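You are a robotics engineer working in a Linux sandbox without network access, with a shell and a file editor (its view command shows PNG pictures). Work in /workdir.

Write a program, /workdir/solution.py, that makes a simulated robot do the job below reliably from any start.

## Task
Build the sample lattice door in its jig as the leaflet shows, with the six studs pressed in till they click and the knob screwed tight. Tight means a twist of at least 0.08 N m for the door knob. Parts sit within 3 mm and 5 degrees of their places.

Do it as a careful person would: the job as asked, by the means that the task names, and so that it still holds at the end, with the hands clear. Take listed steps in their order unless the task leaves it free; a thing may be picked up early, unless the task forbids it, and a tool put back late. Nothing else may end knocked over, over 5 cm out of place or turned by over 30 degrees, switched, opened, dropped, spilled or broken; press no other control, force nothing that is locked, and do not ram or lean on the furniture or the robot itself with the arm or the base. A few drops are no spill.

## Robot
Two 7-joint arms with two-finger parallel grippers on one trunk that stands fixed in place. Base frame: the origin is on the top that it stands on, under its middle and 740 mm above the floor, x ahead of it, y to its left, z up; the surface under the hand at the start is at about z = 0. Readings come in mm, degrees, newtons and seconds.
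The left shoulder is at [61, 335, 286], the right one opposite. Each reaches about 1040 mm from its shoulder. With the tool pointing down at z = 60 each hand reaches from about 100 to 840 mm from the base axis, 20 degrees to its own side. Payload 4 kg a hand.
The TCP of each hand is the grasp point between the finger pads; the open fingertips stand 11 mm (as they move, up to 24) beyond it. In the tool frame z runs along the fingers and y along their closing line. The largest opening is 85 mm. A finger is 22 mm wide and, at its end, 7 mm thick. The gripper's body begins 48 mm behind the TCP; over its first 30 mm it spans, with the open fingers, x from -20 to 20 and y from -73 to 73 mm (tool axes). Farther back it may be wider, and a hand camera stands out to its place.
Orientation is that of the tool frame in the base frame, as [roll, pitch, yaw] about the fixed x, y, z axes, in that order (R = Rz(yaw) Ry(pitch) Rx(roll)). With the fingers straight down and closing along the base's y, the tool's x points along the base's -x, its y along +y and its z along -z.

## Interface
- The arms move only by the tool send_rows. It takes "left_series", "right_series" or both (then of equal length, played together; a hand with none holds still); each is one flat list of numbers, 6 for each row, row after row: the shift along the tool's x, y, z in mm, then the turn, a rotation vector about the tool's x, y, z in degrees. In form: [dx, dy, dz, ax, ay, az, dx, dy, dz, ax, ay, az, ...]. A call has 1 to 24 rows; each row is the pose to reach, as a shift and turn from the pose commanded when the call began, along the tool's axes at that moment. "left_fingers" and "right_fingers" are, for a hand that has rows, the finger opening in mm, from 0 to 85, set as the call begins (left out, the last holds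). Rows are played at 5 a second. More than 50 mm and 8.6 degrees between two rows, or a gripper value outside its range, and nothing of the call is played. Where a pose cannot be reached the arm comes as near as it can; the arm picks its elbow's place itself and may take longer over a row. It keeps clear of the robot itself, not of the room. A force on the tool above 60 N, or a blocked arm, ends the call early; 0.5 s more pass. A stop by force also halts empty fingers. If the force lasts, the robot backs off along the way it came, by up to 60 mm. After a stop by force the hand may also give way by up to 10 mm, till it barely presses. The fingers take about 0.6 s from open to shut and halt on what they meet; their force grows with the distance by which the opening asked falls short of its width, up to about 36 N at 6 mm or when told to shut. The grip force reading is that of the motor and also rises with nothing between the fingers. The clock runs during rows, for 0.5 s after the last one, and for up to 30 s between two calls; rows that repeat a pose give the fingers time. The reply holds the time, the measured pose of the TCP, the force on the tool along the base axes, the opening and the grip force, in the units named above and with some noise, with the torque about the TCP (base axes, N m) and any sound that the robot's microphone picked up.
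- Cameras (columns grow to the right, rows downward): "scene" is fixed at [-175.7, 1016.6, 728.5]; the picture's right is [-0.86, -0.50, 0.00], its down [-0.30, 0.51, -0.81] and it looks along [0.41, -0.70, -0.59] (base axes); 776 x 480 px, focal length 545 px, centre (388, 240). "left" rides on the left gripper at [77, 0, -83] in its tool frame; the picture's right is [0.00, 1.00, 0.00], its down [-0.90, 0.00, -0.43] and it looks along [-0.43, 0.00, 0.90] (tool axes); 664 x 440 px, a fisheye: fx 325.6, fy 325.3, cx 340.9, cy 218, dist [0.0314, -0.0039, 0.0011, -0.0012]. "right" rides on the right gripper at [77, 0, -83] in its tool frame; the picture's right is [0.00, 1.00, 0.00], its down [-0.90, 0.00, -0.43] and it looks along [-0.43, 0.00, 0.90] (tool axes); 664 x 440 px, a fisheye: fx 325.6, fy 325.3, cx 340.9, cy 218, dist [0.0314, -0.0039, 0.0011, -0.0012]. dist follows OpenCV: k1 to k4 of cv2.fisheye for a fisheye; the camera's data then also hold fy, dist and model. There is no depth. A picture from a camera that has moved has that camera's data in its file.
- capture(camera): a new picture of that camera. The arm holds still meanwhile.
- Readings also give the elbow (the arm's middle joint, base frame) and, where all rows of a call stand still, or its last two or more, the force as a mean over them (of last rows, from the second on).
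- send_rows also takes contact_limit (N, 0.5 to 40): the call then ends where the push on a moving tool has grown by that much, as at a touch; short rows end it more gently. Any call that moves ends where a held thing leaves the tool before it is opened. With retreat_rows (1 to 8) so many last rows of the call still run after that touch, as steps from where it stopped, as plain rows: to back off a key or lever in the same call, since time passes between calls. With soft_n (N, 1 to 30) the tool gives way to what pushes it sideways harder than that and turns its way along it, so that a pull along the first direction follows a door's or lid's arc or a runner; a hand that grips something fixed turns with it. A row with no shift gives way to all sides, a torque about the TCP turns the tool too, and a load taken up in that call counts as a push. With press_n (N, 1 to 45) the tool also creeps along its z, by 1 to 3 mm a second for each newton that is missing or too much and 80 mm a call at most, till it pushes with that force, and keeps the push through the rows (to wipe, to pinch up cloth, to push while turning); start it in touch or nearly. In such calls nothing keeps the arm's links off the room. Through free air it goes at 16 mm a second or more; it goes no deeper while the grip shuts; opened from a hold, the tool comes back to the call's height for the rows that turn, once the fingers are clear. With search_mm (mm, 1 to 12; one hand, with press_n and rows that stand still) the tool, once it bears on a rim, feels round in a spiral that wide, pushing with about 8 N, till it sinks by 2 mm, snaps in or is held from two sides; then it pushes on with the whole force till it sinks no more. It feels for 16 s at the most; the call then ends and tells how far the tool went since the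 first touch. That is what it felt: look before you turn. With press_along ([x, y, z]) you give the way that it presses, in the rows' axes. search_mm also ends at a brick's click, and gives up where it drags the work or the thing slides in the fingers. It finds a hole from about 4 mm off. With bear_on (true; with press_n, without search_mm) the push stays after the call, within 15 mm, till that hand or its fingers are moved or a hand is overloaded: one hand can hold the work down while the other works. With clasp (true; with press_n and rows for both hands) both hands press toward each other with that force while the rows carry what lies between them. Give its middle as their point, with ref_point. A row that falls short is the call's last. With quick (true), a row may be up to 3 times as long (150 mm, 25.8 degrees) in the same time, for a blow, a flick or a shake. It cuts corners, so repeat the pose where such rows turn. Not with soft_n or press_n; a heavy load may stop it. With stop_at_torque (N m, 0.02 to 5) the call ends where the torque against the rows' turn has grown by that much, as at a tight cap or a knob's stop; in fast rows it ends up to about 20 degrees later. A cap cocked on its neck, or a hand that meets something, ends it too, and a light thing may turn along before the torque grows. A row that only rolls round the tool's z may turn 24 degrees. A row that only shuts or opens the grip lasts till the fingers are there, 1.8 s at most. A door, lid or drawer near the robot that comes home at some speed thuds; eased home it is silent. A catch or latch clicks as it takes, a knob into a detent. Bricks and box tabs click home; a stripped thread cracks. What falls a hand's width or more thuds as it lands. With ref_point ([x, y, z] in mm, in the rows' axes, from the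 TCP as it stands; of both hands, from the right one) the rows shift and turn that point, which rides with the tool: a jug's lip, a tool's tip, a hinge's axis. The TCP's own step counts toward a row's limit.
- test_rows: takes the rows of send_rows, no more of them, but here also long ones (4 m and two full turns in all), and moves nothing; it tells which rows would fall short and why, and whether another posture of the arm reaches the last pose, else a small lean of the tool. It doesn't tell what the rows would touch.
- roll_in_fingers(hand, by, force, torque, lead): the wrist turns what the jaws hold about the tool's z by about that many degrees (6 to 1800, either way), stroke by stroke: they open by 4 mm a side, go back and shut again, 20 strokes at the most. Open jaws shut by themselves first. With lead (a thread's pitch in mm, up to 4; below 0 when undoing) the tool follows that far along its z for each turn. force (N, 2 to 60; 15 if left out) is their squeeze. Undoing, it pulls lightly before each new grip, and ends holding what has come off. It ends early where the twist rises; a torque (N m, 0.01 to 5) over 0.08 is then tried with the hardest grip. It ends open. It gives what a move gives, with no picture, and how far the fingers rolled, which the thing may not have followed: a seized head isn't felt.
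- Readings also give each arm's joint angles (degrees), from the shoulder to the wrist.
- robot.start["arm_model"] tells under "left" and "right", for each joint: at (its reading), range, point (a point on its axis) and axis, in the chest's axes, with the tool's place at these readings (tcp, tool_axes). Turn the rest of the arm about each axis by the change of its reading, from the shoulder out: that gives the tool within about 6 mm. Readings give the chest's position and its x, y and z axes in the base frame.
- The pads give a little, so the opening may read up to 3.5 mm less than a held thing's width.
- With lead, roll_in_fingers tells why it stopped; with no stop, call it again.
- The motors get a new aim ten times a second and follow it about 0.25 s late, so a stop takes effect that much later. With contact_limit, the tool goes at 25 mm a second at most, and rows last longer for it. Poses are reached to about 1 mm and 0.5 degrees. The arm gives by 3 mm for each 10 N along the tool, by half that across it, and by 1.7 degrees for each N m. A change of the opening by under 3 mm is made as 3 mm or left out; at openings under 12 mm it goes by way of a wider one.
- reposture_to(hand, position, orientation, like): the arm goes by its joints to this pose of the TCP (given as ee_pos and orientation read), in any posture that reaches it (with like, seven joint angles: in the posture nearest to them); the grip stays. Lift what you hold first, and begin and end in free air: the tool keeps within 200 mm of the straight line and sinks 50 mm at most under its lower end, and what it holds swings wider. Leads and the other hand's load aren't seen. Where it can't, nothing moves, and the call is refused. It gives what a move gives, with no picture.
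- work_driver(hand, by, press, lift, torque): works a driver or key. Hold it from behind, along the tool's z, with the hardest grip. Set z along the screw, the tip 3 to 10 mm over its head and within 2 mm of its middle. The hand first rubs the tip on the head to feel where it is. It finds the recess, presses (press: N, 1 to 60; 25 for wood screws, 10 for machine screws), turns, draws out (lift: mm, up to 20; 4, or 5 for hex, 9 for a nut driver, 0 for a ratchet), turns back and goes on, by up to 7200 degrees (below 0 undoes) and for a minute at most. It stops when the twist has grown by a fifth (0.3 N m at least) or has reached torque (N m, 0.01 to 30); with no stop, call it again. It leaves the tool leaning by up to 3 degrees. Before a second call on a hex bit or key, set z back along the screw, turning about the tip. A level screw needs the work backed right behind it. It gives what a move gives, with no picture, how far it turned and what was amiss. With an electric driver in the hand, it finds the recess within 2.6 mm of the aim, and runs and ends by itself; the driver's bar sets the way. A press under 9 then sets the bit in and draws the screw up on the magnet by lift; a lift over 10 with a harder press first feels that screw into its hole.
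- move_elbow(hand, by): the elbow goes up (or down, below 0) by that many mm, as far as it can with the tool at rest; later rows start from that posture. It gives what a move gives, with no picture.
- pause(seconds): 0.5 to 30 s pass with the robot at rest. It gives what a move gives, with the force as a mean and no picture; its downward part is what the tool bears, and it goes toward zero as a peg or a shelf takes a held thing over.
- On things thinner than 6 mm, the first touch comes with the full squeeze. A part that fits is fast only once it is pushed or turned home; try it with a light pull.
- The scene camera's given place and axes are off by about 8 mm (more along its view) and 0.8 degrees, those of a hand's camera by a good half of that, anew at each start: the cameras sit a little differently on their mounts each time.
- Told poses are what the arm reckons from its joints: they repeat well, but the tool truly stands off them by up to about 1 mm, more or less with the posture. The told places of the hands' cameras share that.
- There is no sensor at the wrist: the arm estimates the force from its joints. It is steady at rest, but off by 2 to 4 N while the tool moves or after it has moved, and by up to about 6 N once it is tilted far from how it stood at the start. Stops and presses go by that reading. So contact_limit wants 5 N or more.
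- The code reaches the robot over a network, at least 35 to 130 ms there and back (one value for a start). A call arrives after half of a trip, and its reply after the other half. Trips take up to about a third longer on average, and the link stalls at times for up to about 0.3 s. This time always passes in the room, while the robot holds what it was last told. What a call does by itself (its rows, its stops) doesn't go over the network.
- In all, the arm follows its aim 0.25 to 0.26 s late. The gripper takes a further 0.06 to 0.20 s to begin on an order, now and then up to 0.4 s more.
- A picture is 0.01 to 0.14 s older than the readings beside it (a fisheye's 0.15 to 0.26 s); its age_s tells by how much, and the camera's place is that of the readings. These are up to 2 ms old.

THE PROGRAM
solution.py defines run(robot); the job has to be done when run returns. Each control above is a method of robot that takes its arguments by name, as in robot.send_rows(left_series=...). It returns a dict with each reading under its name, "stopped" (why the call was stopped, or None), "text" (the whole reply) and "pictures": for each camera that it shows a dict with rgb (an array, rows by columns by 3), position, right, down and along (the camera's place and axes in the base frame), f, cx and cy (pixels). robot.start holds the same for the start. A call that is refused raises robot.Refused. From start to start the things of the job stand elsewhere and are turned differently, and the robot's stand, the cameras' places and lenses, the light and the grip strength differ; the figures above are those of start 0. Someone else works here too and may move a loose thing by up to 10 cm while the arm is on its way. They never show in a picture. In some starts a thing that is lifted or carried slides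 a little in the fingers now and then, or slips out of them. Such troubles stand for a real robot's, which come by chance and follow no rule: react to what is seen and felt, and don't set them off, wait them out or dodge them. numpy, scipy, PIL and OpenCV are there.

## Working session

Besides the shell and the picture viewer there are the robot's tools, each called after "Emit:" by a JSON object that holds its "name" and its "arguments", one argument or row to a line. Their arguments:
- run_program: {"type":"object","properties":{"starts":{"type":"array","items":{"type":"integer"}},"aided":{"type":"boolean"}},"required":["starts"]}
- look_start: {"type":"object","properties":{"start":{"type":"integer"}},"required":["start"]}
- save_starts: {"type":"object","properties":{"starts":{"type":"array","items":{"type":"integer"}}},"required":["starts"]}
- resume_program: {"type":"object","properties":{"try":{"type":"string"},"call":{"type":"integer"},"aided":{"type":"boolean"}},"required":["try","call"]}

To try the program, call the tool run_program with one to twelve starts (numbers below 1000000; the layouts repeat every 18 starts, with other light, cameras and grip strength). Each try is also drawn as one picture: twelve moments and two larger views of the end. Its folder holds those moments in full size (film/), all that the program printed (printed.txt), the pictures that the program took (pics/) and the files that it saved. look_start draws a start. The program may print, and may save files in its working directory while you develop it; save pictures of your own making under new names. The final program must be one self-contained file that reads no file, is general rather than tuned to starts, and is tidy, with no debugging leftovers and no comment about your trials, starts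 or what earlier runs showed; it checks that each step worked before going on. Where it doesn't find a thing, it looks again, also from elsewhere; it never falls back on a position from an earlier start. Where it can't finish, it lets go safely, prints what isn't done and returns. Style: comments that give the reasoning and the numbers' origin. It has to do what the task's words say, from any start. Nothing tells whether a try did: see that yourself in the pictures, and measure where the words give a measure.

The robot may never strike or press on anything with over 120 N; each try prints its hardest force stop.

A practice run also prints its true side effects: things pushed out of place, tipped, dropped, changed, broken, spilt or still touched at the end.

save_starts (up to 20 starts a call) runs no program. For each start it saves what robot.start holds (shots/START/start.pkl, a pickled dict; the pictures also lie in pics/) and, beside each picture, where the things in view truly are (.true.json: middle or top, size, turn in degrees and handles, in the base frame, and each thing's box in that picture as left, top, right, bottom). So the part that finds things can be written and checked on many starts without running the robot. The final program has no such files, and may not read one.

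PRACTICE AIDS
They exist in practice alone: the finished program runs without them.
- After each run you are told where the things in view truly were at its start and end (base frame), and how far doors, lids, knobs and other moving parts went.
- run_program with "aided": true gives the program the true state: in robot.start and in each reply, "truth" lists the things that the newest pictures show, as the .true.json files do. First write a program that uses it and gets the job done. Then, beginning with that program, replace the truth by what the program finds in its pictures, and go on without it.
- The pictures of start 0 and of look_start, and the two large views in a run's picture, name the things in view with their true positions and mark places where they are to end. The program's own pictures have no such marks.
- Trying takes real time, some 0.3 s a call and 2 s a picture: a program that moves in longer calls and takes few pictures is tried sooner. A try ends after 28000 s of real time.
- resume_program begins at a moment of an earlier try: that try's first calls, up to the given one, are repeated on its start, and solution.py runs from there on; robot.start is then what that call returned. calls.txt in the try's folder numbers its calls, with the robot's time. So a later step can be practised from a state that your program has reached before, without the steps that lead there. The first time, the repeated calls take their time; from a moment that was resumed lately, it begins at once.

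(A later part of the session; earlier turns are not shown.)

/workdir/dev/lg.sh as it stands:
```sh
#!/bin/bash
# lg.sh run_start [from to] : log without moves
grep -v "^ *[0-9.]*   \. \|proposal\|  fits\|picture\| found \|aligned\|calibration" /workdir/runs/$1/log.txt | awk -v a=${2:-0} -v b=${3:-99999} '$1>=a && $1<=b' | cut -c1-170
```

```bash
cd /workdir && cat src/i_job.py
```

```text
# ---------------------------------------------------------------------------
# Handling the parts
# ---------------------------------------------------------------------------

class Seat:
    """A part's place in the door's frame.  depth: how far it sinks between other things on its way there."""

    def __init__(self, kind, pose, depth, turns=(0,)):
        self.kind, self.pose, self.depth, self.turns = kind, pose, depth, turns
        self.thing, self.fast, self.failures = None, kind not in ("stud", "knob"), 0


def leaflet_steps():
    """The seats, step by step as the leaflet numbers them (its step 1 is the jig itself)."""
    either, any_way = (0, 180), range(0, 360, 15)
    return [
        [Seat("hinge stile", at(y=STILE_Y), 4), Seat("lock stile", at(y=-STILE_Y), 4)],
        [Seat(kind, flat(x, 0, 90), 10) for kind, x in zip(("kick rail", "lock rail", "head rail"), RAIL_X)],
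        [Seat("stud", at(x, y, FRAME_TOP), STUD_SHANK, any_way) for y in (STILE_Y, -STILE_Y) for x in RAIL_X],
        [Seat("muntin", at(PANEL_X, 0, LAP_FLOOR), 10, either)],
        [Seat("panel", at(PANEL_X, y, LAP_FLOOR), 12, either) for y in (32.5, -32.5)],
        [Seat("long bar", at(LATTICE_X, y, LAP_FLOOR), 10, either) for y in BAR_Y],
        [Seat("short bar", flat(x, 0, 90, LAP_FLOOR), 12, either) for x in BAR_X],
        [Seat("knob", at(PIN_X, PIN_Y - STILE_Y, FRAME_TOP), PIN_TOP - FRAME_TOP, range(0, 360, 30))],
    ]


STUD_HANGS = 9.5  # a stud is let go that far over its seat, with the pads' lowest corner 2 mm over the rail
THREAD = 5.5  # the knob's thread meets the pin's that far over the stile; its pitch is 1 mm
STROKE = 120  # degrees that the wrist turns the knob in one go
TWIST = 0.2  # N m: the task asks for 0.08, and the arm reads a twist only to about 0.1


class Handler(Planner):
    def __init__(self, robot):
        super().__init__(robot)
        self.held = None  # the plan whose thing is in the fingers

    # --- Looking closely

    def inspect(self, thing, picture, kinds):
        """Measure a loose thing and its neighbours anew, for someone may have moved them.  False if it is gone."""
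        self.take_stock([picture])
        if thing not in self.loose:
            return False
        for other in self.loose:
            if other is not thing and solids_of([other]).gap(solids_of([thing]), 40) < 40:
                seen, quality, _ = self.refit(other, [picture], [other.kind])
                if quality > SURE and seen.pose[:3, 0] @ other.pose[:3, 0] > 0:
                    other.expect(seen.pose, seen.spread)
        # Rails and stiles differ by a few pockets, each worth about 4 in evidence.  In doubt, look from more sides.
        pictures = [picture]
        for twists in ((45, 90, 0), (-90, -135, 180), (135, -45), None):
            seen, quality, lead = self.refit(thing, pictures, kinds)
            trace("inspected", seen.kind, step_between(thing.pose, seen.pose), quality, lead)  # DBG
            if not twists or (quality > SURE and (lead > 6 or len(FAMILY_OF[thing.kind].kinds) == 1)):
                break
            pictures += filter(None, [self.look(thing.place, 190, twists=twists)])
        if quality <= SURE:
            self.loose.remove(thing)
            self.lost = thing
            self.find_lost()
            return False
        thing.kind = seen.kind
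        thing.expect(seen.pose, seen.spread)
        return True

    def refit(self, thing, pictures, kinds):
        rest = [other for other in self.things if other is not thing]
        return identify(pictures, FAMILY_OF[thing.kind], thing.pose, rest, kinds, [thing.roll])

    def measure_held(self, plan):
        """The held thing's pose against the door, from one picture that shows them both, and its agreement."""
        arm, thing = plan.arm, plan.thing
        picture = arm.picture()
        thing.pose = arm.pose @ plan.in_hand
        self.align(picture, thing)
        tool = picture.told @ picture.slack.pose @ inverse(arm.camera)
        # The pads fix the thing across them; along them it may have slid and tipped.  One picture tells little
        # of a small round thing's distance and tilt, so that is taken to be as it was picked unless it clearly isn't.
        across, turned = np.abs(plan.as_picked[1, :3]) > 0.9, isinstance(thing.shape, Turned)
        sliding = np.where(np.abs(plan.goal[2, :3]) > 0.9, 1.2, 0.5) if turned else 3

        def fit(pose, leeway, tipping):
            seen = Thing(thing.kind, pose, np.r_[np.where(across, 0.5, sliding), np.where(across, 3 - 2 * turned, 0.5)], thing.roll)
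            search([picture], seen, self.fitted, np.r_[leeway * ~across, tipping * across])
            if tipping:
                seen.expect(seen.pose, seen.spread)
            refine([picture], [seen], [seen], self.fitted, (3, 2, 2))
            return seen.pose, *agreement([picture], seen, self.fitted)

        picked = tool @ plan.as_picked
        fits = [fit(picked, 3, 0) if turned else fit(picked, 7, 6)]
        if turned:
            pivot = at(*apply(plan.grasp.pose, (0, 0, fingertip(plan.grasp.width) - 6)))
            tips = [stepped(at(), np.r_[0, 0, 0, angle * across]) for angle in (45, 65, 85, -70, -90)]
            fits += [fit(picked, 7, 0)] + [fit(picked @ pivot @ tip @ inverse(pivot), 7, 9) for tip in tips]
        elif fits[0][1] < SURE + 0.1:
            fits.append(fit(picked, 20, 17))
        best = max(fits, key=lambda entry: entry[2])
        pose, quality, _ = best if best[2] > fits[0][2] + 5 else fits[0]
        thing.pose = pose if quality > 0.3 else picked
        plan.in_hand = inverse(tool) @ thing.pose
        trace("in hand", step_between(plan.as_picked, plan.in_hand).round(2).tolist(), quality, best[2] - fits[0][2])  # DBG
        return thing.pose

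    def misfit(self, thing, pictures):
        """How far the worst corner of a thing lies from where it belongs; infinite if it isn't seen near there."""
        others = [other for other in self.things if other is not thing]
        seen = Thing(thing.kind, thing.pose, (1.5, 1.5, 3, 1, 2, 1) if isinstance(thing.shape, Blocks) else (2,) * 6)
        search(pictures, seen, others, (2, 2, 4, 0, 3, 0))
        refine(pictures, [seen], [seen], others, (3, 2, 2))
        quality, error = agreement(pictures, seen, others)[0], length(seen.corners - thing.corners).max()
        trace("misfit", thing.kind, step_between(thing.pose, seen.pose).round(2).tolist(), error, quality)  # DBG
        return error if quality > SURE else math.inf

    # --- Taking and carrying

    def pick(self, plan):
        arm, thing = plan.arm, plan.thing
        arm.arrive(raised(plan.pick, 22), 20, opening=plan.opening)
        arm.move(plan.pick, 5, contact_limit=7)
        if arm.pose[2, 3] > plan.pick[2, 3] + 2:
            raise Mishap(f"the fingers met something on their way down to the {thing.kind}")
        arm.set_fingers(0)
        gripped = abs(arm.width - plan.grasp.width) < 3.5
        # A long part that someone has pushed along its length feels the same, so it takes a look to tell.
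        if gripped and isinstance(thing.shape, Blocks) and self.setbacks[arm, plan.grasp] < 2:
            picture, seen = arm.picture(), Thing(thing.kind, arm.pose @ plan.in_hand, (3, 1, 1, 1, 2, 1), thing.roll)
            search([picture], seen, (), (6, 1, 2, 0, 0, 0))
            refine([picture], [seen], [seen], (), (3, 2))
            gripped = agreement([picture], seen, ())[0] > 0.36
            trace("gripped", agreement([picture], seen, ())[0])  # DBG
        if not gripped:
            arm.set_fingers(max(plan.opening, arm.width + 4))
            raise Mishap(f"the fingers did not close on the {thing.kind} as they should")
        self.loose.remove(thing)
        self.held = plan
        self.carry(rows_between(arm.aim, plan.over_pick, 15))

    def holding(self):
        arm = self.held.arm
        return abs(arm.width - self.held.grasp.width) < 4.5 and "left the tool" not in arm.text

    def carry(self, rows):
        self.held.arm.glide(rows)
        self.check_hold()

    def check_hold(self):
        if not self.holding():
            raise Mishap(f"the {self.held.thing.kind} is no longer held")

    def carry_over(self, plan):
        arm = plan.arm
        # Gently, so that a part that slips out of the fingers does not tumble far.
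        route = arm.way_to(plan.over_place, plan.carried, self.obstacles(arm), 28)
        if not route:
            raise Mishap(f"there is no way for the {plan.thing.kind}")
        maybe_drop(self, plan, route[0])  # DBG
        self.carry(route[0])

    def let_go(self, plan, spare):
        """Open by no more than the neighbours allow, and back away upward."""
        arm = plan.arm
        plan.thing.pose = arm.pose @ plan.in_hand
        arm.set_fingers(plan.grasp.width + spare)
        self.held, self.lost = None, plan.thing
        arm.lift(16, 6)
        arm.lift(max(5, plan.over_place[2, 3] - arm.aim[2, 3]), 25, opening=plan.wide)

    def lay_down(self, plan):
        arm = plan.arm
        if plan.goal[2, 2] < 0.9:
            arm.move(raised(plan.place, 4), 6, contact_limit=7)
            self.let_go(plan, 8)
            return self.find_lost()
        arm.move(raised(plan.place, 16), 20)
        self.check_hold()
        arm.move(raised(plan.place, -2), 3, contact_limit=5)
        self.check_hold()
        self.let_go(plan, 8)
        plan.thing.expect(plan.goal, ON_BENCH)
        self.loose.append(plan.thing)
        self.lost = None

    # --- Fitting

    def line_up(self, plan, clear):
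        """Bring the held thing that far over its goal, by sight.  Gives the tool's pose with the thing at its goal."""
        arm = plan.arm
        for _ in range(3):
            seen = self.measure_held(plan)
            if length(step_between(plan.as_picked, plan.in_hand)[3:]) > 20:
                raise Mishap(f"the {plan.thing.kind} has tipped in the fingers")
            change, there = step_between(seen, raised(plan.goal, clear)), plan.goal @ inverse(seen) @ arm.pose
            # What the arm is off its aim partly stays with it and partly changes with each move.
            aim = there @ stepped(at(), step_between(arm.pose, arm.aim) / 2)
            self.carry(rows_between(arm.aim, raised(aim, clear), 12))
            if length(change[:3]) < 1.5 and length(change[3:]) < 1:
                break
        return aim, there[2, 3]

    def lower(self, plan, aim, level):
        """Go down till something is felt.  Gives the height that is left."""
        plan.arm.move(aim, 2.5, contact_limit=6)
        self.check_hold()
        trace("lowered", plan.arm.pose[2, 3] - level)  # DBG
        return plan.arm.pose[2, 3] - level

    def insert(self, plan):
        """Lower a wooden part into its laps or pockets, which leave it about 0.4 mm all round, or the knob on its pin."""
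        arm, seat = plan.arm, plan.seat
        rests = THREAD + 1 if seat.kind == "knob" else 0
        for attempt in range(4):
            aim, level = self.line_up(plan, seat.depth + 5)
            if self.lower(plan, raised(aim, -2), level) > rests + 1:
                arm.rub(6, plan.goal[:3, 3], 1.5 + attempt / 2)
                self.check_hold()
                trace("rubbed", arm.pose[2, 3] - level)  # DBG
            if arm.pose[2, 3] < level + rests + 1.5:
                return self.let_go(plan, 10 if rests else 4.5)
            self.carry(rows_between(arm.aim, raised(arm.aim, seat.depth + 6), 6))
        raise Mishap(f"the {seat.kind} does not go into its place")

    def insert_stud(self, plan):
        """The stud's point leads it in from 1 mm off; failing that, try round about."""
        arm = plan.arm
        # Toward and away from the camera first, for that way its place is least sure.
        for shift in ((0, 0), (0, -1), (0, 1), (1, 0), (-1, 0), (0, -2.2), (0, 2.2), (0, 0)):
            aim, level = self.line_up(plan, 12)
            # However the stud sits between them, the fingers go down to the same height.
            slid = step_between(plan.as_picked, plan.in_hand)[0]
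            aim = raised(at(*plan.goal[:3, 1:3] @ shift) @ aim, slid)
            if self.lower(plan, aim, level + slid) < 2:
                # A stud that has missed may also tip over in the fingers without being felt.
                point = apply(inverse(plan.goal) @ self.measure_held(plan), (-STUD_SHANK, 0, 7))
                if math.hypot(point[1], point[2] - 7) < 5:
                    return self.let_go(plan, 10)
            self.carry(rows_between(arm.aim, raised(aim, 12), 5))
        raise Mishap("the stud does not find its hole")

    # --- Work with the shut fingertips

    def touch(self, point, over=14):
        """Bring the shut fingertips of some hand down on this point.  Gives the arm, and its pose if they were on it."""
        options, things = [], solids_of(self.things)
        for arm, tilt, turn in itertools.product(self.arms, (0, 6, -6, 12, -12, 20, -20), range(0, 360, 30)):
            pose = at(*point) @ Grasp(0, 0, turn=turn, pitch=tilt).pose
            strain = self.strain(arm, raised(pose, 4), 0, arm.fixtures + arm.column + things, 1)
            if strain is not None:
                way = step_between(arm.pose, pose)
                options.append((strain + 1.5 * abs(tilt) + length(way[3:]) / 20 + 12 * (not self.other(arm).parked), arm, pose))
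        for _, arm, pose in sorted(options, key=lambda option: option[0])[:20]:
            if self.travel(arm, raised(pose, over + 16), 0):
                arm.arrive(raised(pose, over), 20, 1.2)
                arm.move(raised(pose, -7), 3, contact_limit=5)
                trace("touched", arm.pose[2, 3] - pose[2, 3], round(math.degrees(math.acos(min(1, -pose[2, 2])))))  # DBG
                return arm, pose
        raise Mishap("no arm gets over the spot")

    def top_of(self, thing, x):
        point = apply(thing.pose, (x, 0, 0))
        return np.r_[point[:2], solids_of([thing]).tops(point[None])]

    def press_home(self, thing):
        """Feel toward both ends whether a wooden part lies as low as it should, and rub it in where it doesn't."""
        reach, sound = 0.6 * bounds(thing.shape)[1][0], 0
        for x in (reach, -reach) * 2:
            arm, pose = self.touch(self.top_of(thing, x), 20)
            height = arm.pose[2, 3] - pose[2, 3]
            if 1.5 < height < 11:
                arm.rub(8, thing.place, 2)
                sound, height = 0, arm.pose[2, 3] - pose[2, 3]
                trace("rubbed", height)  # DBG
            arm.lift(30)
            sound = sound + 1 if abs(height) < 1.8 else 0
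            if sound == 2 or not -4 < height < 11:
                break
        return sound == 2

    def drag(self, thing, shift):
        """The fingertips grip wood better than the bench does."""
        arm, _ = self.touch(self.top_of(thing, 25 * ("stile" in thing.kind)))
        arm.press(7, [arm.aim] * 3)
        arm.press(7, rows_between(arm.aim, shift @ arm.aim, 4))
        arm.lift(40, 8)
        thing.expect(shift @ thing.pose, ON_BENCH)

    def press_stud(self, seat):
        """Push the head down till it clicks; push fits take 5 to 45 N."""
        clicks = sum(arm.clicks for arm in self.arms)
        arm, _ = self.touch(apply(self.door @ seat.pose, (0, 0, STUD_HEAD)))
        for force in (20, 32, 45, 45):
            arm.press(force, [arm.aim] * 7)
            seat.fast = sum(arm.clicks for arm in self.arms) > clicks
            if seat.fast:
                break
        trace("stud pressed", force, seat.fast, arm.pose[2, 3])  # DBG
        arm.lift(35)
        if not seat.fast:
            raise Mishap("a stud does not click")

    # --- The knob

    def reach_round(self, head):
        """Bring an open hand down round the knob's head, as nearly along the pin as an arm can be there.

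        Gives the arm, its pose, and whether the hand stands upright with room to turn all the way round.
        """
        options = []
        for arm, lean, side in itertools.product(self.arms, range(8), range(0, 360, 30)):
            # The pads bear on the head 4.5 mm from their tips.
            poses = [at(*head) @ rz(side) @ ry(lean) @ rz(-turn) @ DOWN @ at(z=4.5 - fingertip(24)) for turn in range(0, 360, 15)]
            ease = min(arm.ease(poses[0]), arm.ease(raised(poses[0], -THREAD)), arm.ease(raised(poses[0], 35)))
            if ease > 1.8 and (lean or not side):
                clear = np.array([hand_solids(38).along(pose).gap(arm.fixtures + arm.column) > 0 for pose in poses])
                free = clear.all() and not lean
                for i, pose in enumerate(poses):
                    # A stroke goes on from the pose in which the hand stands.
                    if np.roll(clear, 2 - i)[:STROKE // 15 + 5].all():
                        cost = 10 * lean + 15 * (not free) + max(0, 20 - ease) + length(step_between(arm.pose, pose)[3:]) / 60
                        options.append((cost, arm, pose, free))
        for _, arm, pose, free in sorted(options, key=lambda option: option[0])[:60]:
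            for approach in self.approaches(arm, raised(pose, 35), 36):
                if -130 < approach[2][6] < (120 if free else 140 - STROKE):
                    self.go(arm, approach, 36)
                    arm.arrive(raised(pose, 20), 20)
                    arm.move(pose, 5, contact_limit=7)
                    if arm.pose[2, 3] > pose[2, 3] + 2:
                        raise Mishap("the fingers met something on their way down to the knob")
                    return arm, pose, free
        raise Mishap("no arm gets round the knob")

    def tighten(self, seat):
        """Roll the knob in the fingers till the twist rises, then feel that it has come down on the stile."""
        arm, pose, free = self.reach_round(apply(self.door @ seat.pose, (0, 0, 19.5 + 4)))
        # A cramped or leaning hand makes single strokes, and is set back on the knob after each.
        angle = 720 if free else STROKE
        for turned in range(angle, 10 * 360, angle):
            arm.read(self.robot.roll_in_fingers(hand=arm.name, by=float(angle), force=15.0, torque=TWIST, lead=1.0))
            arm.aim, arm.opening, reason = arm.pose, arm.width, arm.text.partition("stopped:")[2]
            trace_move(arm, pose, {})  # DBG
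            if reason:
                break
            if not free:
                arm.move(raised(pose, -min(4, turned / 360)))
        arm.set_fingers(36)
        arm.lift(35, 8)
        if "rose to the torque" not in reason:
            raise Mishap("the knob does not get tight")
        seat.thing.pose = self.door @ seat.pose
        arm, pose = self.touch(apply(self.door @ seat.pose, (0, 0, bounds(SHAPES["knob"])[1][2])))
        # The flat of leaning fingertips meets the dome after their corner has passed it.
        seat.fast = arm.pose[2, 3] < pose[2, 3] + 1.5 - 9 * length(pose[:2, 2])
        arm.lift(30)
        if not seat.fast:
            raise Mishap("the knob is not yet down on the stile")
```

```bash
cd /workdir && cat src/j_job.py; cat dev/dbg.py
```

```text
# ---------------------------------------------------------------------------
# The job
# ---------------------------------------------------------------------------

class Job(Handler):
    def __init__(self, robot):
        super().__init__(robot)
        self.steps = leaflet_steps()
        self.due = []  # the seats of the step under way
        self.plan = None  # the plan under way
        self.mishap = None  # what went wrong last, till the hands have recovered from it

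    def goals_for(self, seat, thing):
        """The poses in which the fingers may let go of the thing."""
        hanging = at(z=STUD_HANGS) @ inverse(STUD_AXIS) if seat.kind == "stud" else inverse(KNOB_AXIS) if thing.roll else at()
        return [self.door @ seat.pose @ rz(turn) @ hanging for turn in seat.turns]

    def direct_options(self, seat, thing):
        return self.options(thing, self.goals_for(seat, thing), grasps_for(thing.kind, thing.roll, True))

    def choose(self, seats, things):
        """The easiest plan that brings one of the things to one of the seats, or else nearer to that; or None."""
        self.ways, choices = {}, []
        for thing in things:
            # The seat of its own kind, or else of a kind that it may turn out to be on a closer look.
            seat = min(seats, key=lambda seat: seat.kind != thing.kind)
            thing.kind = seat.kind
            if thing.roll and isinstance(thing.shape, Blocks):
                plan = self.plan_to_roll_over(thing)
                if plan:
                    return plan
            else:
                choices.append((self.direct_options(seat, thing) if seat in self.due else [], thing, seat))
        # A thing that lies on top of others goes first, for it may be in the way.
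        for group in ([choice for choice in choices if (choice[1].place[2] < 3) == low] for low in (False, True)):
            for options, _, seat in sorted(group, key=lambda choice: choice[0][0][0] if choice[0] else math.inf):
                plan = self.first_passable(options)
                if plan:
                    plan.seat = seat
                    return plan
            for _, thing, seat in group:
                plan = self.plan_by_way_of_bench(thing, self.goals_for(seat, thing))
                if plan:
                    return plan
        return None

    def make_room(self, things):
        """No arm can take any of these: make sure that this is so by a fresh look, and drag one out."""
        thing = things[0]
        self.loose.remove(thing)
        self.loose.append(thing)
        picture = self.look(thing.place, 190)
        if picture and not self.inspect(thing, picture, [thing.kind]):
            return
        shift = isinstance(thing.shape, Blocks) and not self.takers(thing) and self.way_out(thing)
        if shift is None or shift is False:
            raise Mishap(f"no arm can take a {thing.kind} to its place")
        self.drag(thing, shift)

    def parts_for(self, seats):
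        family = FAMILY_OF[seats[0].kind]
        if not any(thing.kind in family.kinds for thing in self.loose):
            self.find_lost() if self.lost else self.seek([family], self.plan.pick[:3, 3] if self.plan else self.jig.place)
        things = [thing for thing in self.loose if thing.kind in family.kinds]
        if not things:
            raise Mishap(f"no {seats[0].kind} is to be seen")
        return things

    def fit_next(self, seats, things):
        """Take one of the things to one of the seats, or to a spot on the bench from which that can be done."""
        plan = self.choose(seats, things)
        if plan:
            self.plan, things = plan, [plan.thing]
            trace("PLAN", plan.thing.kind, plan.arm.name, "seat" if plan.seat else "detour", plan.thing.place, plan.grasp.pose[:3, 3], plan.grasp.cost)  # DBG
            self.go(plan.arm, plan.approach, plan.wide)
            if not self.inspect(plan.thing, plan.arm.picture(), sorted({seat.kind for seat in seats})):
                return
            plan = self.choose(seats, things)
        if not plan:
            return self.make_room(things)
        self.plan = plan
        self.go(plan.arm, plan.approach, plan.wide)
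        self.pick(plan)
        self.carry_over(plan)
        if not plan.seat:
            return self.lay_down(plan)
        self.insert_stud(plan) if plan.seat.kind == "stud" else self.insert(plan)
        if not self.confirm(plan, plan.arm.picture()):
            self.find_lost()
            raise Mishap(f"the {plan.seat.kind} does not sit in its place")

    def confirm(self, plan, picture):
        """Enter the plan's thing as fitted if it is seen in its seat; where the look leaves doubt, feel."""
        seat = plan.seat
        pose = {"stud": raised(plan.goal, -STUD_HANGS), "knob": raised(self.door @ seat.pose, THREAD)}.get(seat.kind, plan.goal)
        thing = Thing(seat.kind, pose)
        self.align(picture, thing)
        if not self.sits(seat, thing, [picture]):
            return False
        seat.thing, self.lost = thing, None
        self.fitted.append(thing)
        return True

    def sits(self, seat, thing, pictures):
        """A wooden part that has not dropped in is too high by its seat's depth, and pictures tell heights to 2 mm."""
        error = self.misfit(thing, pictures)
        if isinstance(thing.shape, Blocks):
            return error < 0.45 * seat.depth or self.press_home(thing)
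        return error < 6  # a stud or knob that stands there at all is in its hole or on its pin

    def recover(self):
        """After a mishap: raise the hands clear, find what has fallen, and lay down what is still held."""
        plan, fallen = self.held, self.held and not self.holding()
        if fallen:
            plan.thing.pose = plan.arm.pose @ plan.in_hand
            self.held, self.lost = None, plan.thing
            trace("DROPPED", plan.thing.kind, plan.thing.place)  # DBG
            plan.arm.set_fingers(plan.opening)
        for arm in self.arms:
            lowest = hand_solids(arm.opening).along(arm.pose)
            lowest = (lowest.poses[:, 2, 3] - lowest.extents[:, 2]).min()
            if lowest < CARRY + 20:
                arm.move(raised(arm.aim, CARRY + 22 - lowest), 10)
        if fallen:
            over_seat = plan.seat and length(plan.thing.place[:2] - plan.goal[:2, 3]) < 8
            picture = over_seat and self.look(plan.goal[:3, 3], 170)
            if not (picture and self.confirm(plan, picture)):
                self.find_lost()
        elif plan:
            self.put_aside(plan)

    def put_aside(self, plan):
        arm = plan.arm
        for spot in itertools.islice(self.free_spots(plan.thing, arm.pose[:3, 3]), 200):
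            aside = Plan(arm, plan.thing, plan.grasp, plan.opening, spot)
            fixed = arm.fixtures + arm.column + solids_of(self.things)
            if self.strain(arm, aside.place, plan.grasp.width + 8, fixed, 1) is not None and arm.route(
                    arm.joints, arm.aim, aside.over_place, aside.carried, self.obstacles(arm)):
                self.carry_over(aside)
                return self.lay_down(aside)
        # With no way to a free spot, it is set down on whatever is below.
        arm.move(raised(arm.aim, -120), 4, contact_limit=5)
        self.let_go(plan, 8)
        self.find_lost()

    def persist(self, done, action, tries):
        """Go on with the action till the step is done, and recover from whatever goes wrong on the way."""
        for _ in range(tries):
            try:
                if self.mishap:
                    self.recover()
                self.mishap = None
                if not done():
                    action()
                if done():
                    return
            except Exception as error:  # a refused call or a failed fit is no more a reason to give up than a slip
                print("Trying again:", error)
                trace("MISHAP", error if isinstance(error, Mishap) else traceback.format_exc())  # DBG
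                self.mishap = error
                if self.plan and "left the tool" not in str(error):
                    self.setbacks[self.plan.arm, self.plan.grasp] += 1
        raise Mishap(self.mishap or "no headway is made")

    def fasten(self, seat):
        """Press a stud in or screw the knob on.  If that fails, see whether it is still there."""
        try:
            self.press_stud(seat) if seat.kind == "stud" else self.tighten(seat)
        except Mishap:
            self.recover()
            thing, seat.failures = seat.thing, seat.failures + 1
            pictures = self.two_looks(thing.place, 190)
            # The head of a toppled stud may lie just where it should stand, so the two have to be weighed.
            fallen, quality = self.fallen_fit(pictures, thing, 25)
            standing = self.misfit(thing, pictures) < 9
            evidence = [agreement(pictures, pose, self.things[:1])[1] for pose in (thing, fallen)]
            trace("standing", standing, evidence, quality, fallen.place)  # DBG
            if pictures and (not standing or seat.kind == "stud" and evidence[1] > evidence[0] + 10):
                self.fitted.remove(thing)
                self.lost, seat.thing = thing, None
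            elif seat.failures == 3:
                print(f"In doubt: a {seat.kind} stands in its place, but gave no sign of being fast")
                seat.fast = True
            raise

    def advance(self, seats):
        empty = [seat for seat in seats if not seat.thing]
        if empty:
            self.fit_next(empty, self.parts_for(empty))
        else:
            self.fasten(next(seat for seat in seats if not seat.fast))

    def clear_jig(self):
        """Studs that lie awkwardly beside the jig are moved first, while the frame is not yet in the hand's way."""
        seats = [seat for seat in itertools.chain(*self.steps) if seat.kind == "stud"]

        def awkward():
            return [thing for thing in self.loose if thing.kind == "stud"
                    and solids_of([thing]).gap(solids_of([self.jig]), 20) < 20 and not self.direct_options(seats[0], thing)]

        with contextlib.suppress(Mishap):
            self.persist(lambda: not awkward(), lambda: self.fit_next(seats, awkward()), len(awkward()) + 2)

    def check_door(self):
        """A last look at all the parts, from two sides."""
        pictures = self.two_looks(self.door[:3, 3], 260)
        for picture in pictures:
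            self.align(picture)
        for seat in itertools.chain(*self.steps):
            # The stiles lie under all else by now, and the studs hold them.
            if "stile" not in seat.kind and not self.sits(seat, seat.thing, pictures):
                print(f"In doubt: a {seat.kind} does not seem to sit in its place")

    def build(self):
        self.persist(lambda: self.surveyed, self.first_survey, 3)
        dump(self)  # DBG
        self.clear_jig()
        for seats in self.steps:
            self.due = seats
            # Each part may need a detour and fastening, with as many tries again for mishaps and some to spare.
            self.persist(lambda: all(seat.thing and seat.fast for seat in seats), lambda: self.advance(seats), 5 * len(seats) + 8)
        self.check_door()

    def stand_down(self):
        """Leave nothing in the fingers, and the hands clear of the bench."""
        def park():
            for arm in self.arms * bool(self.jig):
                self.park(arm)

        self.recover()
        self.persist(lambda: not self.jig or all(arm.parked for arm in self.arms), park, 3)


def run(robot):
    job = Job(robot)
    for part in (job.build, job.stand_down):
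        try:
            part()
        except (Mishap, robot.Refused) as mishap:
            print("Stopped:", mishap)
    undone = [seat.kind + (" (not fast)" if seat.thing else "")
              for seat in itertools.chain(*job.steps) if not (seat.thing and seat.fast)]
    print("Not done: " + ", ".join(undone) if undone else "The door is built.")


# ---- development only ----
import pickle, time, traceback
np.set_printoptions(precision=1, suppress=True, linewidth=220)
_LOG = []
_ST = {"clock": 0.0, "n": 0}
def trace(*a):
    if not _LOG: _LOG.append(open("log.txt", "w"))
    print("%6.1f" % _ST["clock"], *[round(float(x), 2) if isinstance(x, (float, np.floating)) else x for x in a], file=_LOG[0], flush=True)
def _extra(text):
    return [l[:300] for l in text.split("\n") if l.strip() and not l.startswith(("clock", "left_", "right_", "chest", "left joints", "right joints", "stops so far"))]
def trace_move(arm, aim, options):
    r = arm.reply; _ST["clock"] = r["clock"]; d = arm.pose[:3, 3] - aim[:3, 3]
    o = {k[:7]: v for k, v in options.items() if k not in ("press_along", "ref_point")}
    trace("  .", arm.name[0], arm.pose[:3, 3], "d", d, round(length(step_between(aim, arm.pose)[3:]), 1), "F", np.array(r[arm.name + "_force"]), "w", arm.width, *(["M", str(r[arm.name + "_moment"]), "g", r[arm.name + "_grasp_force"]] if _ST.get("M") else []), o or "", np.round(arm.joints).astype(int), _extra(arm.text) or "")
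_PICS = []
def trace_picture(arm, picture):
    _ST["n"] += 1; picture.number = _ST["n"]; _PICS.append((arm.name, arm.width, arm.pose, arm.mount.pose)); trace("  picture", _ST["n"], arm.name)
    pickle.dump(_PICS, open("pics.pk", "wb"))
def dump(bench, name="state.pk"):
    pickle.dump({"jig": bench.jig.pose, "leaflet": bench.leaflet, "loose": [(t.kind, t.pose) for t in bench.loose], "fitted": [(t.kind, t.pose) for t in bench.fitted], "mounts": [a.mount.pose for a in bench.arms]}, open(name, "wb"))
def maybe_drop(job, plan, rows): pass
```

```bash
cd /workdir && bash dev/lg.sh 017_start15 | head -230
```

```text
  35.6 mounts [ 2.9  0.1  5.3 -0.2 -0.3  0. ] [0. 0. 0. 0. 0. 0.] [324.5 420.   -0. ]
  85.2 mounts [ 3.3  0.3  5.2 -0.1 -0.3 -0.2] [ 1.7 -5.3 -2.4  0.1 -0.1  0.2] [324.6 420.3   0.1]
  92.3 mounts [ 2.5 -0.5  5.  -0.2 -0.1 -0. ] [ 2.1 -5.2 -2.7  0.  -0.3  0.3] [324.4 420.1   0.1]
  92.3 PLAN stud left detour [247.8 621.7   0.1] [-2.6  6.  25.7] 41.0
 131.6 inspected stud [ 1.2 -0.  -0.1 -0.  -0.   0.1] 0.69 24.21
 156.8 PLAN lock stile left seat [467.8 252.4   0.2] [-8.3 -0.  34.7] 10.0
 161.3 inspected lock stile [-0.8 -0.5 -0.2 -0.5 -0.2 -0.1] 0.68 12.02
 167.9 gripped 0.68
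 173.2 in hand [-0.27, 0.03, 0.2, -0.04, -0.36, -0.01] 0.69 0.0
 175.0 in hand [-0.45, 0.09, 0.11, 0.05, -0.11, 0.02] 0.68 0.0
 176.4 in hand [-0.5, 0.08, 0.02, 0.0, -0.0, 0.02] 0.68 0.0
 179.5 lowered 1.86
 184.9 rubbed -0.84
 189.2 misfit lock stile [-0.06, -0.46, -1.18, 0.01, -0.14, -0.08] 1.64 0.74
 189.2 PLAN hinge stile left seat [481.8 754.2  -0.5] [ 0.   0.  32.4] 0.0
 193.1 inspected hinge stile [-0.   0.4  0.3  0.4  0.1 -0.1] 0.69 27.95
 202.0 gripped 0.75
 214.4 in hand [0.45, -0.07, -0.51, 0.1, 0.52, 0.05] 0.76 0.0
 216.2 in hand [0.58, -0.04, -0.66, 0.06, -0.0, -0.02] 0.73 0.0
 219.4 lowered -0.69
 223.7 misfit hinge stile [0.15, 0.07, -1.1, -0.23, 0.17, -0.11] 1.7 0.67
 223.7 PLAN kick rail left seat [298.8 792.4  -0.1] [ 0.   0.  36.4] 0.0
 228.4 inspected kick rail [ 0.4 -1.   0.3 -0.1  0.  -0.1] 0.78 4.63
 233.5 inspected kick rail [ 0.5 -0.5  0.4 -0.1 -0.  -0. ] 0.78 11.02
 243.7 gripped 0.8
 248.4 in hand [-0.83, 0.11, 0.12, -0.2, -0.14, 0.02] 0.71 0.0
 250.3 in hand [-0.76, 0.12, -0.3, -0.24, -0.59, -0.04] 0.74 0.0
 254.0 lowered -0.46
 257.9 misfit kick rail [0.71, -0.08, -0.68, -1.03, -0.41, 0.11] 1.71 0.78
 257.9 PLAN lock rail left seat [280.9 712.6  -0.1] [-0.  -0.  36.4] 0.0
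 260.7 inspected lock rail [-0.5  1.   0.3  0.1 -0.1  0. ] 0.75 6.55
 267.4 gripped 0.75
 272.5 in hand [-0.38, 0.02, -0.87, 0.21, -0.09, -0.07] 0.69 0.0
 274.6 in hand [-0.32, 0.04, -0.79, 0.19, -0.36, -0.13] 0.68 0.0
 278.5 lowered -1.02
 282.4 misfit lock rail [0.97, 0.63, -1.46, 0.57, -0.8, -0.09] 3.05 0.73
 282.4 PLAN head rail left seat [304.8 659.6   0. ] [ 4.2 -0.  37.9] 5.0
 285.4 inspected head rail [ 0.9  1.2  0.1  0.1 -0.  -0. ] 0.8 7.66
 292.2 gripped 0.79
 306.3 in hand [-1.85, 0.06, -1.35, -0.01, -0.58, 0.01] 0.72 0.0
 308.2 in hand [-1.37, 0.06, -1.35, -0.0, -0.33, -0.05] 0.74 0.0
 312.2 lowered -0.48
 315.8 misfit head rail [-0.07, -0.2, -0.72, -0.08, -0.44, -0.28] 1.42 0.78
 315.8 PLAN stud left seat [589.6 789.3   0.2] [13.1  0.  28.5] 18.0
 323.4 inspected stud [ 1.2  0.8 -0.2 -0.   0.   0.8] 0.73 22.66
 335.4 in hand [0.13, -0.18, -0.09, 0.02, -0.02, 0.01] 0.62 0.0
 337.4 in hand [0.28, -0.11, -0.1, 0.01, -0.09, 0.01] 0.56 0.0
 341.1 lowered -0.48
 341.1 in hand [0.33, -0.07, -0.06, 0.01, 0.05, -0.0] 0.68 0.0
 345.2 misfit stud [0.82, 0.21, -0.37, -0.02, 0.21, -0.1] 1.0 0.72
 345.2 PLAN stud left seat [365.9 888.3   0. ] [14.5  0.  28.4] 30.0
 350.3 inspected stud [ 0.8 -0.3  0.   0.   0.  -0.8] 0.71 19.26
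 362.8 in hand [-0.07, 0.04, 0.08, -0.0, 0.17, -0.02] 0.69 0.0
 364.8 in hand [-0.14, -0.05, 0.04, 0.01, 0.0, 0.0] 0.62 0.0
 368.3 lowered 0.08
 368.3 in hand [-0.1, 0.09, 0.05, -0.01, -0.02, 0.01] 0.66 0.0
 372.3 misfit stud [0.88, 0.23, -0.0, -0.03, 0.4, -0.0] 1.01 0.73
 372.3 PLAN stud left seat [124.4 720.    0. ] [13.1  0.  28.5] 18.0
 383.1 gone stud [124.4 720.    0. ]
 383.1 PLAN stud left seat [125.5 727.3   0. ] [13.1  0.  28.5] 18.0
 385.6 inspected stud [ 0.3 -0.2 -0.  -0.  -0.   0.1] 0.74 22.3
 407.1 in hand [0.23, 0.08, -0.14, -0.01, -0.22, -0.04] 0.62 0.02
 409.2 in hand [0.12, -0.09, -0.1, 0.01, -0.07, 0.07] 0.53 0.0
 412.9 lowered 0.27
 412.9 in hand [0.0, 0.0, 0.0, 0.0, 0.0, -0.0] 0.0 1.97
 417.1 misfit stud [0.78, -0.11, -0.65, 0.01, 0.23, 0.05] 1.1 0.69
 417.1 PLAN stud left seat [533.2 780.3   0. ] [13.1  0.  28.5] 18.0
 433.7 inspected stud [-0.2 -0.5 -0.   0.  -0.   0.1] 0.71 21.88
 448.8 in hand [-0.36, 0.12, 0.06, -0.01, -0.03, -0.07] 0.66 0.0
 451.0 in hand [-0.29, 0.18, 0.01, -0.02, -0.19, -0.09] 0.57 0.0
 454.7 lowered 0.35
 454.7 in hand [-0.2, 0.0, 0.04, -0.0, -0.05, -0.0] 0.65 0.0
 459.1 misfit stud [1.17, -0.24, -0.31, 0.03, 0.37, 0.03] 1.35 0.73
 459.1 PLAN stud left seat [257.7 901.5  -0. ] [13.1  0.  28.5] 18.0
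 468.1 inspected stud [-1.3 -0.   0.   0.   0.  -1.2] 0.73 21.73
 485.8 in hand [0.32, -0.11, -0.05, 0.01, 0.15, 0.04] 0.64 0.0
 487.7 in hand [0.4, -0.1, -0.1, 0.01, -0.1, 0.03] 0.59 0.0
 491.3 lowered 0.38
 491.3 in hand [0.28, 0.01, -0.07, -0.0, 0.04, -0.01] 0.63 0.0
 495.5 misfit stud [0.57, 0.62, -0.36, -0.08, 0.27, 0.04] 1.0 0.71
 495.5 PLAN stud left detour [160.3 652.4   0.1] [-4.5  0.  28.5] 10.0
 519.1 inspected stud [-0.5  0.7 -0.1 -0.  -0.   0. ] 0.72 26.3
 543.6 PLAN stud left seat [164.4 540.    0. ] [14.5  0.  28.4] 30.0
 546.3 inspected stud [-0.7  3.3  0.  -0.   0.  -0.6] 0.73 18.97
 558.5 in hand [0.85, 0.13, -0.33, -0.02, 0.08, -0.04] 0.72 0.0
 560.3 in hand [0.87, -0.04, -0.3, 0.0, 0.2, 0.01] 0.63 0.03
 563.8 lowered 0.12
 563.8 in hand [0.81, 0.04, -0.27, -0.0, 0.19, 0.0] 0.74 0.0
 568.4 misfit stud [0.8, -0.31, -0.11, 0.04, 0.39, 0.05] 0.97 0.76
 574.7 touched 0.08 0
 578.7 stud pressed 32 True 67.9
 584.8 touched 0.38 0
 586.8 stud pressed 20 True 67.9
 593.3 touched 0.48 0
 597.3 stud pressed 32 True 67.9
 604.6 touched 0.38 0
 606.6 stud pressed 20 True 67.9
 613.1 touched -0.44 6
 615.1 stud pressed 20 True 67.9
 632.9 touched 1.08 0
 636.9 stud pressed 32 True 68.6
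 638.3 PLAN muntin left seat [216.4 865.1  -0. ] [ 0.   0.  27.9] 0.0
 651.4 inspected muntin [ 0.4 -0.7  0.  -0.   0.  -0.3] 0.77 inf
 657.8 gripped 0.75
 663.8 in hand [1.61, -0.15, -0.8, 0.03, 0.04, 0.13] 0.64 0.0
 665.7 in hand [1.79, -0.02, -0.9, 0.02, 0.65, -0.05] 0.65 0.0
 669.5 lowered -1.2
 673.0 misfit muntin [0.75, -0.07, -0.19, 0.01, 0.58, 0.17] 1.12 0.64
 673.0 PLAN panel left seat [350.8  22.7  -0.3] [-0.  -0.  34.2] 0.0
 683.3 inspected panel [-0.3  0.6  0.4  0.1  0.  -0. ] 0.65 inf
 690.4 gripped 0.65
 701.4 in hand [-0.08, 0.04, 0.23, 0.04, 0.35, 0.04] 0.71 0.0
 703.2 in hand [0.43, -0.04, 0.06, -0.05, -0.42, 0.03] 0.66 0.0
 707.4 lowered -0.33
 710.8 misfit panel [-0.96, 0.78, 5.58, 0.34, -1.16, 0.12] 6.73 0.76
 716.4 touched -1.22 0
 722.6 touched -1.22 0
 724.0 PLAN panel left seat [129.3 -73.6  -0. ] [18.   0.  34.2] 6.0
 742.5 inspected panel [0.1 0.4 0.1 0.  0.  0.2] 0.68 inf
 751.4 gripped 0.68
 760.9 in hand [1.36, -0.08, 0.52, 0.06, -0.51, 0.13] 0.72 0.0
 762.9 in hand [1.4, -0.09, 0.74, 0.05, -0.43, 0.13] 0.67 0.0
 767.0 lowered 0.76
 770.9 misfit panel [0.1, -0.63, 2.87, -0.52, 0.9, 0.23] 3.82 0.8
 770.9 PLAN long bar left seat [422.   95.1  -0. ] [-4.3 -0.  29. ] 5.0
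 776.3 inspected long bar [-0.5 -0.4 -0.  -0.  -0.  -0. ] 0.66 inf
 783.2 gripped 0.65
 788.7 in hand [-0.56, 0.05, -1.57, -0.02, -0.61, -0.18] 0.71 0.0
 790.5 in hand [-0.93, 0.16, -0.96, -0.08, -0.52, -0.1] 0.69 0.0
 794.4 lowered -0.92
 797.9 misfit long bar [0.13, 0.21, -0.92, -0.19, 0.13, -0.17] 1.16 0.76
 797.9 PLAN long bar left seat [211.3 149.6   0.1] [ 8.5  0.  29.7] 10.0
 802.4 inspected long bar [ 0.6  0.4 -0.2  0.1  0.  -0.3] 0.73 inf
 811.1 gripped 0.68
 816.4 in hand [-0.53, -0.1, -1.34, 0.14, 0.73, 0.24] 0.69 0.0
 818.4 in hand [-0.49, -0.16, -1.54, 0.1, 0.52, 0.24] 0.69 0.0
 822.4 lowered -1.81
 826.1 misfit long bar [0.08, -0.25, -1.64, 0.03, -0.15, -0.39] 1.93 0.76
 826.1 PLAN short bar left seat [286.8  95.1  -0. ] [ 4.3 -0.  29. ] 5.0
 835.9 inspected short bar [ 0.4  0.8 -0.   0.   0.   0.6] 0.68 inf
 842.3 gripped 0.71
 847.8 in hand [-0.75, 0.2, 0.46, -0.04, 0.37, 0.07] 0.8 0.0
 849.9 in hand [0.14, 0.07, -0.71, -0.01, -0.09, 0.13] 0.76 0.0
 851.8 in hand [-0.75, 0.16, 0.4, -0.03, 0.26, 0.06] 0.78 0.0
 856.2 lowered -0.66
 860.1 misfit short bar [0.06, -0.1, -1.14, 0.0, 0.15, 0.16] 1.32 0.74
 860.1 PLAN short bar left seat [199.4 213.1  -0.1] [ 8.5 -0.  29.7] 10.0
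 863.8 inspected short bar [ 0.8 -0.4  0.1 -0.   0.   0.2] 0.68 inf
 870.1 gripped 0.67
 874.6 in hand [-1.64, 0.04, -4.04, -0.01, -6.47, 0.11] 0.77 0.0
 876.8 in hand [-1.39, 0.12, -3.6, -0.03, -5.36, 0.11] 0.78 0.0
 880.7 lowered 7.02
 886.1 rubbed -0.38
 890.2 misfit short bar [-0.27, -0.16, -0.67, 0.04, -0.35, 0.45] 1.31 0.65
 890.2 PLAN short bar right seat [ 52.8 137.3  -0.1] [ 0.   0.  27.4] 0.0
 916.6 inspected short bar [ 1.6 -0.4  0.1 -0.   0.  -0.2] 0.62 inf
 926.1 gripped 0.6
 931.6 in hand [0.58, -0.18, 0.1, 0.01, 0.27, 0.07] 0.62 0.0
 933.8 in hand [3.06, -0.19, -0.6, 0.02, -1.67, 0.05] 0.54 0.0
 935.8 in hand [0.63, -0.05, -2.21, 0.06, -3.74, -0.04] 0.54 0.0
 940.2 lowered 0.85
 944.1 misfit short bar [-0.51, 0.07, -0.52, -0.09, -0.86, 0.11] 1.64 0.52
 944.1 PLAN knob right seat [ 339.4 -105.7    0.1] [ 7.3  4.2 41.9] 10.0
 949.9 inspected knob [-1.7 -0.9  0.  -0.  -0.  -0.2] 0.71 inf
 968.0 in hand [0.25, -0.01, -0.67, 0.04, -0.0, -0.0] 0.68 0.03
 970.1 in hand [0.2, 0.07, -0.67, 0.02, 0.0, -0.0] 0.62 0.05
 973.2 in hand [0.23, -0.07, -0.65, 0.05, -0.0, -0.0] 0.63 0.01
 977.7 lowered 3.36
 981.3 misfit knob [0.73, 0.81, 0.05, 1.14, 0.05, -0.0] 1.13 0.65
1233.8 touched -2.34 6
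1240.3 misfit kick rail [0.35, 0.39, -0.28, 0.17, -0.17, 0.02] 0.78 0.71
1240.3 misfit lock rail [-0.02, 0.05, -0.27, -0.08, 0.04, 0.12] 0.44 0.72
1240.3 misfit head rail [0.23, -0.27, 0.58, -0.39, -0.21, -0.04] 1.07 0.55
1240.3 misfit stud [0.27, 0.29, 0.05, -0.04, 0.09, 0.03] 0.43 0.7
1240.3 misfit stud [0.15, 0.08, -0.06, -0.01, -0.14, -0.3] 0.27 0.71
1240.3 misfit stud [0.0, 0.0, 0.0, 0.0, 0.0, 0.0] 0.0 0.0
1240.3 misfit stud [0.39, -0.18, 0.14, 0.02, 0.25, -0.32] 0.55 0.7
1240.3 misfit stud [0.77, 0.16, 0.05, -0.02, 0.25, 0.11] 0.86 0.74
1240.3 misfit stud [0.21, 0.29, -0.12, -0.04, 0.02, 0.01] 0.39 0.73
1240.3 misfit muntin [-0.74, 0.09, -1.29, 0.17, -0.47, -0.14] 1.91 0.6
1240.3 misfit panel [-0.02, -0.45, -0.12, 0.16, -0.15, -0.3] 0.75 0.75
1240.3 misfit panel [0.06, -0.32, -0.13, -0.83, 0.06, -0.26] 0.74 0.79
1240.3 misfit long bar [0.76, 0.18, 0.21, -0.16, 0.01, -0.19] 0.95 0.64
1240.3 misfit long bar [-0.43, 0.2, 0.63, -0.69, -0.28, -0.01] 1.28 0.63
1240.3 misfit short bar [-0.2, -0.09, 0.28, -0.26, -0.16, 0.17] 0.56 0.6
1240.3 misfit short bar [-0.15, -0.26, -0.43, -0.23, 0.26, 0.02] 0.8 0.72
1240.3 misfit short bar [-0.27, -0.37, -0.55, -0.12, 0.2, -0.06] 0.93 0.69
1240.3 misfit knob [-0.01, 0.33, 1.56, -0.41, -0.41, 0.0] 1.82 0.65
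```

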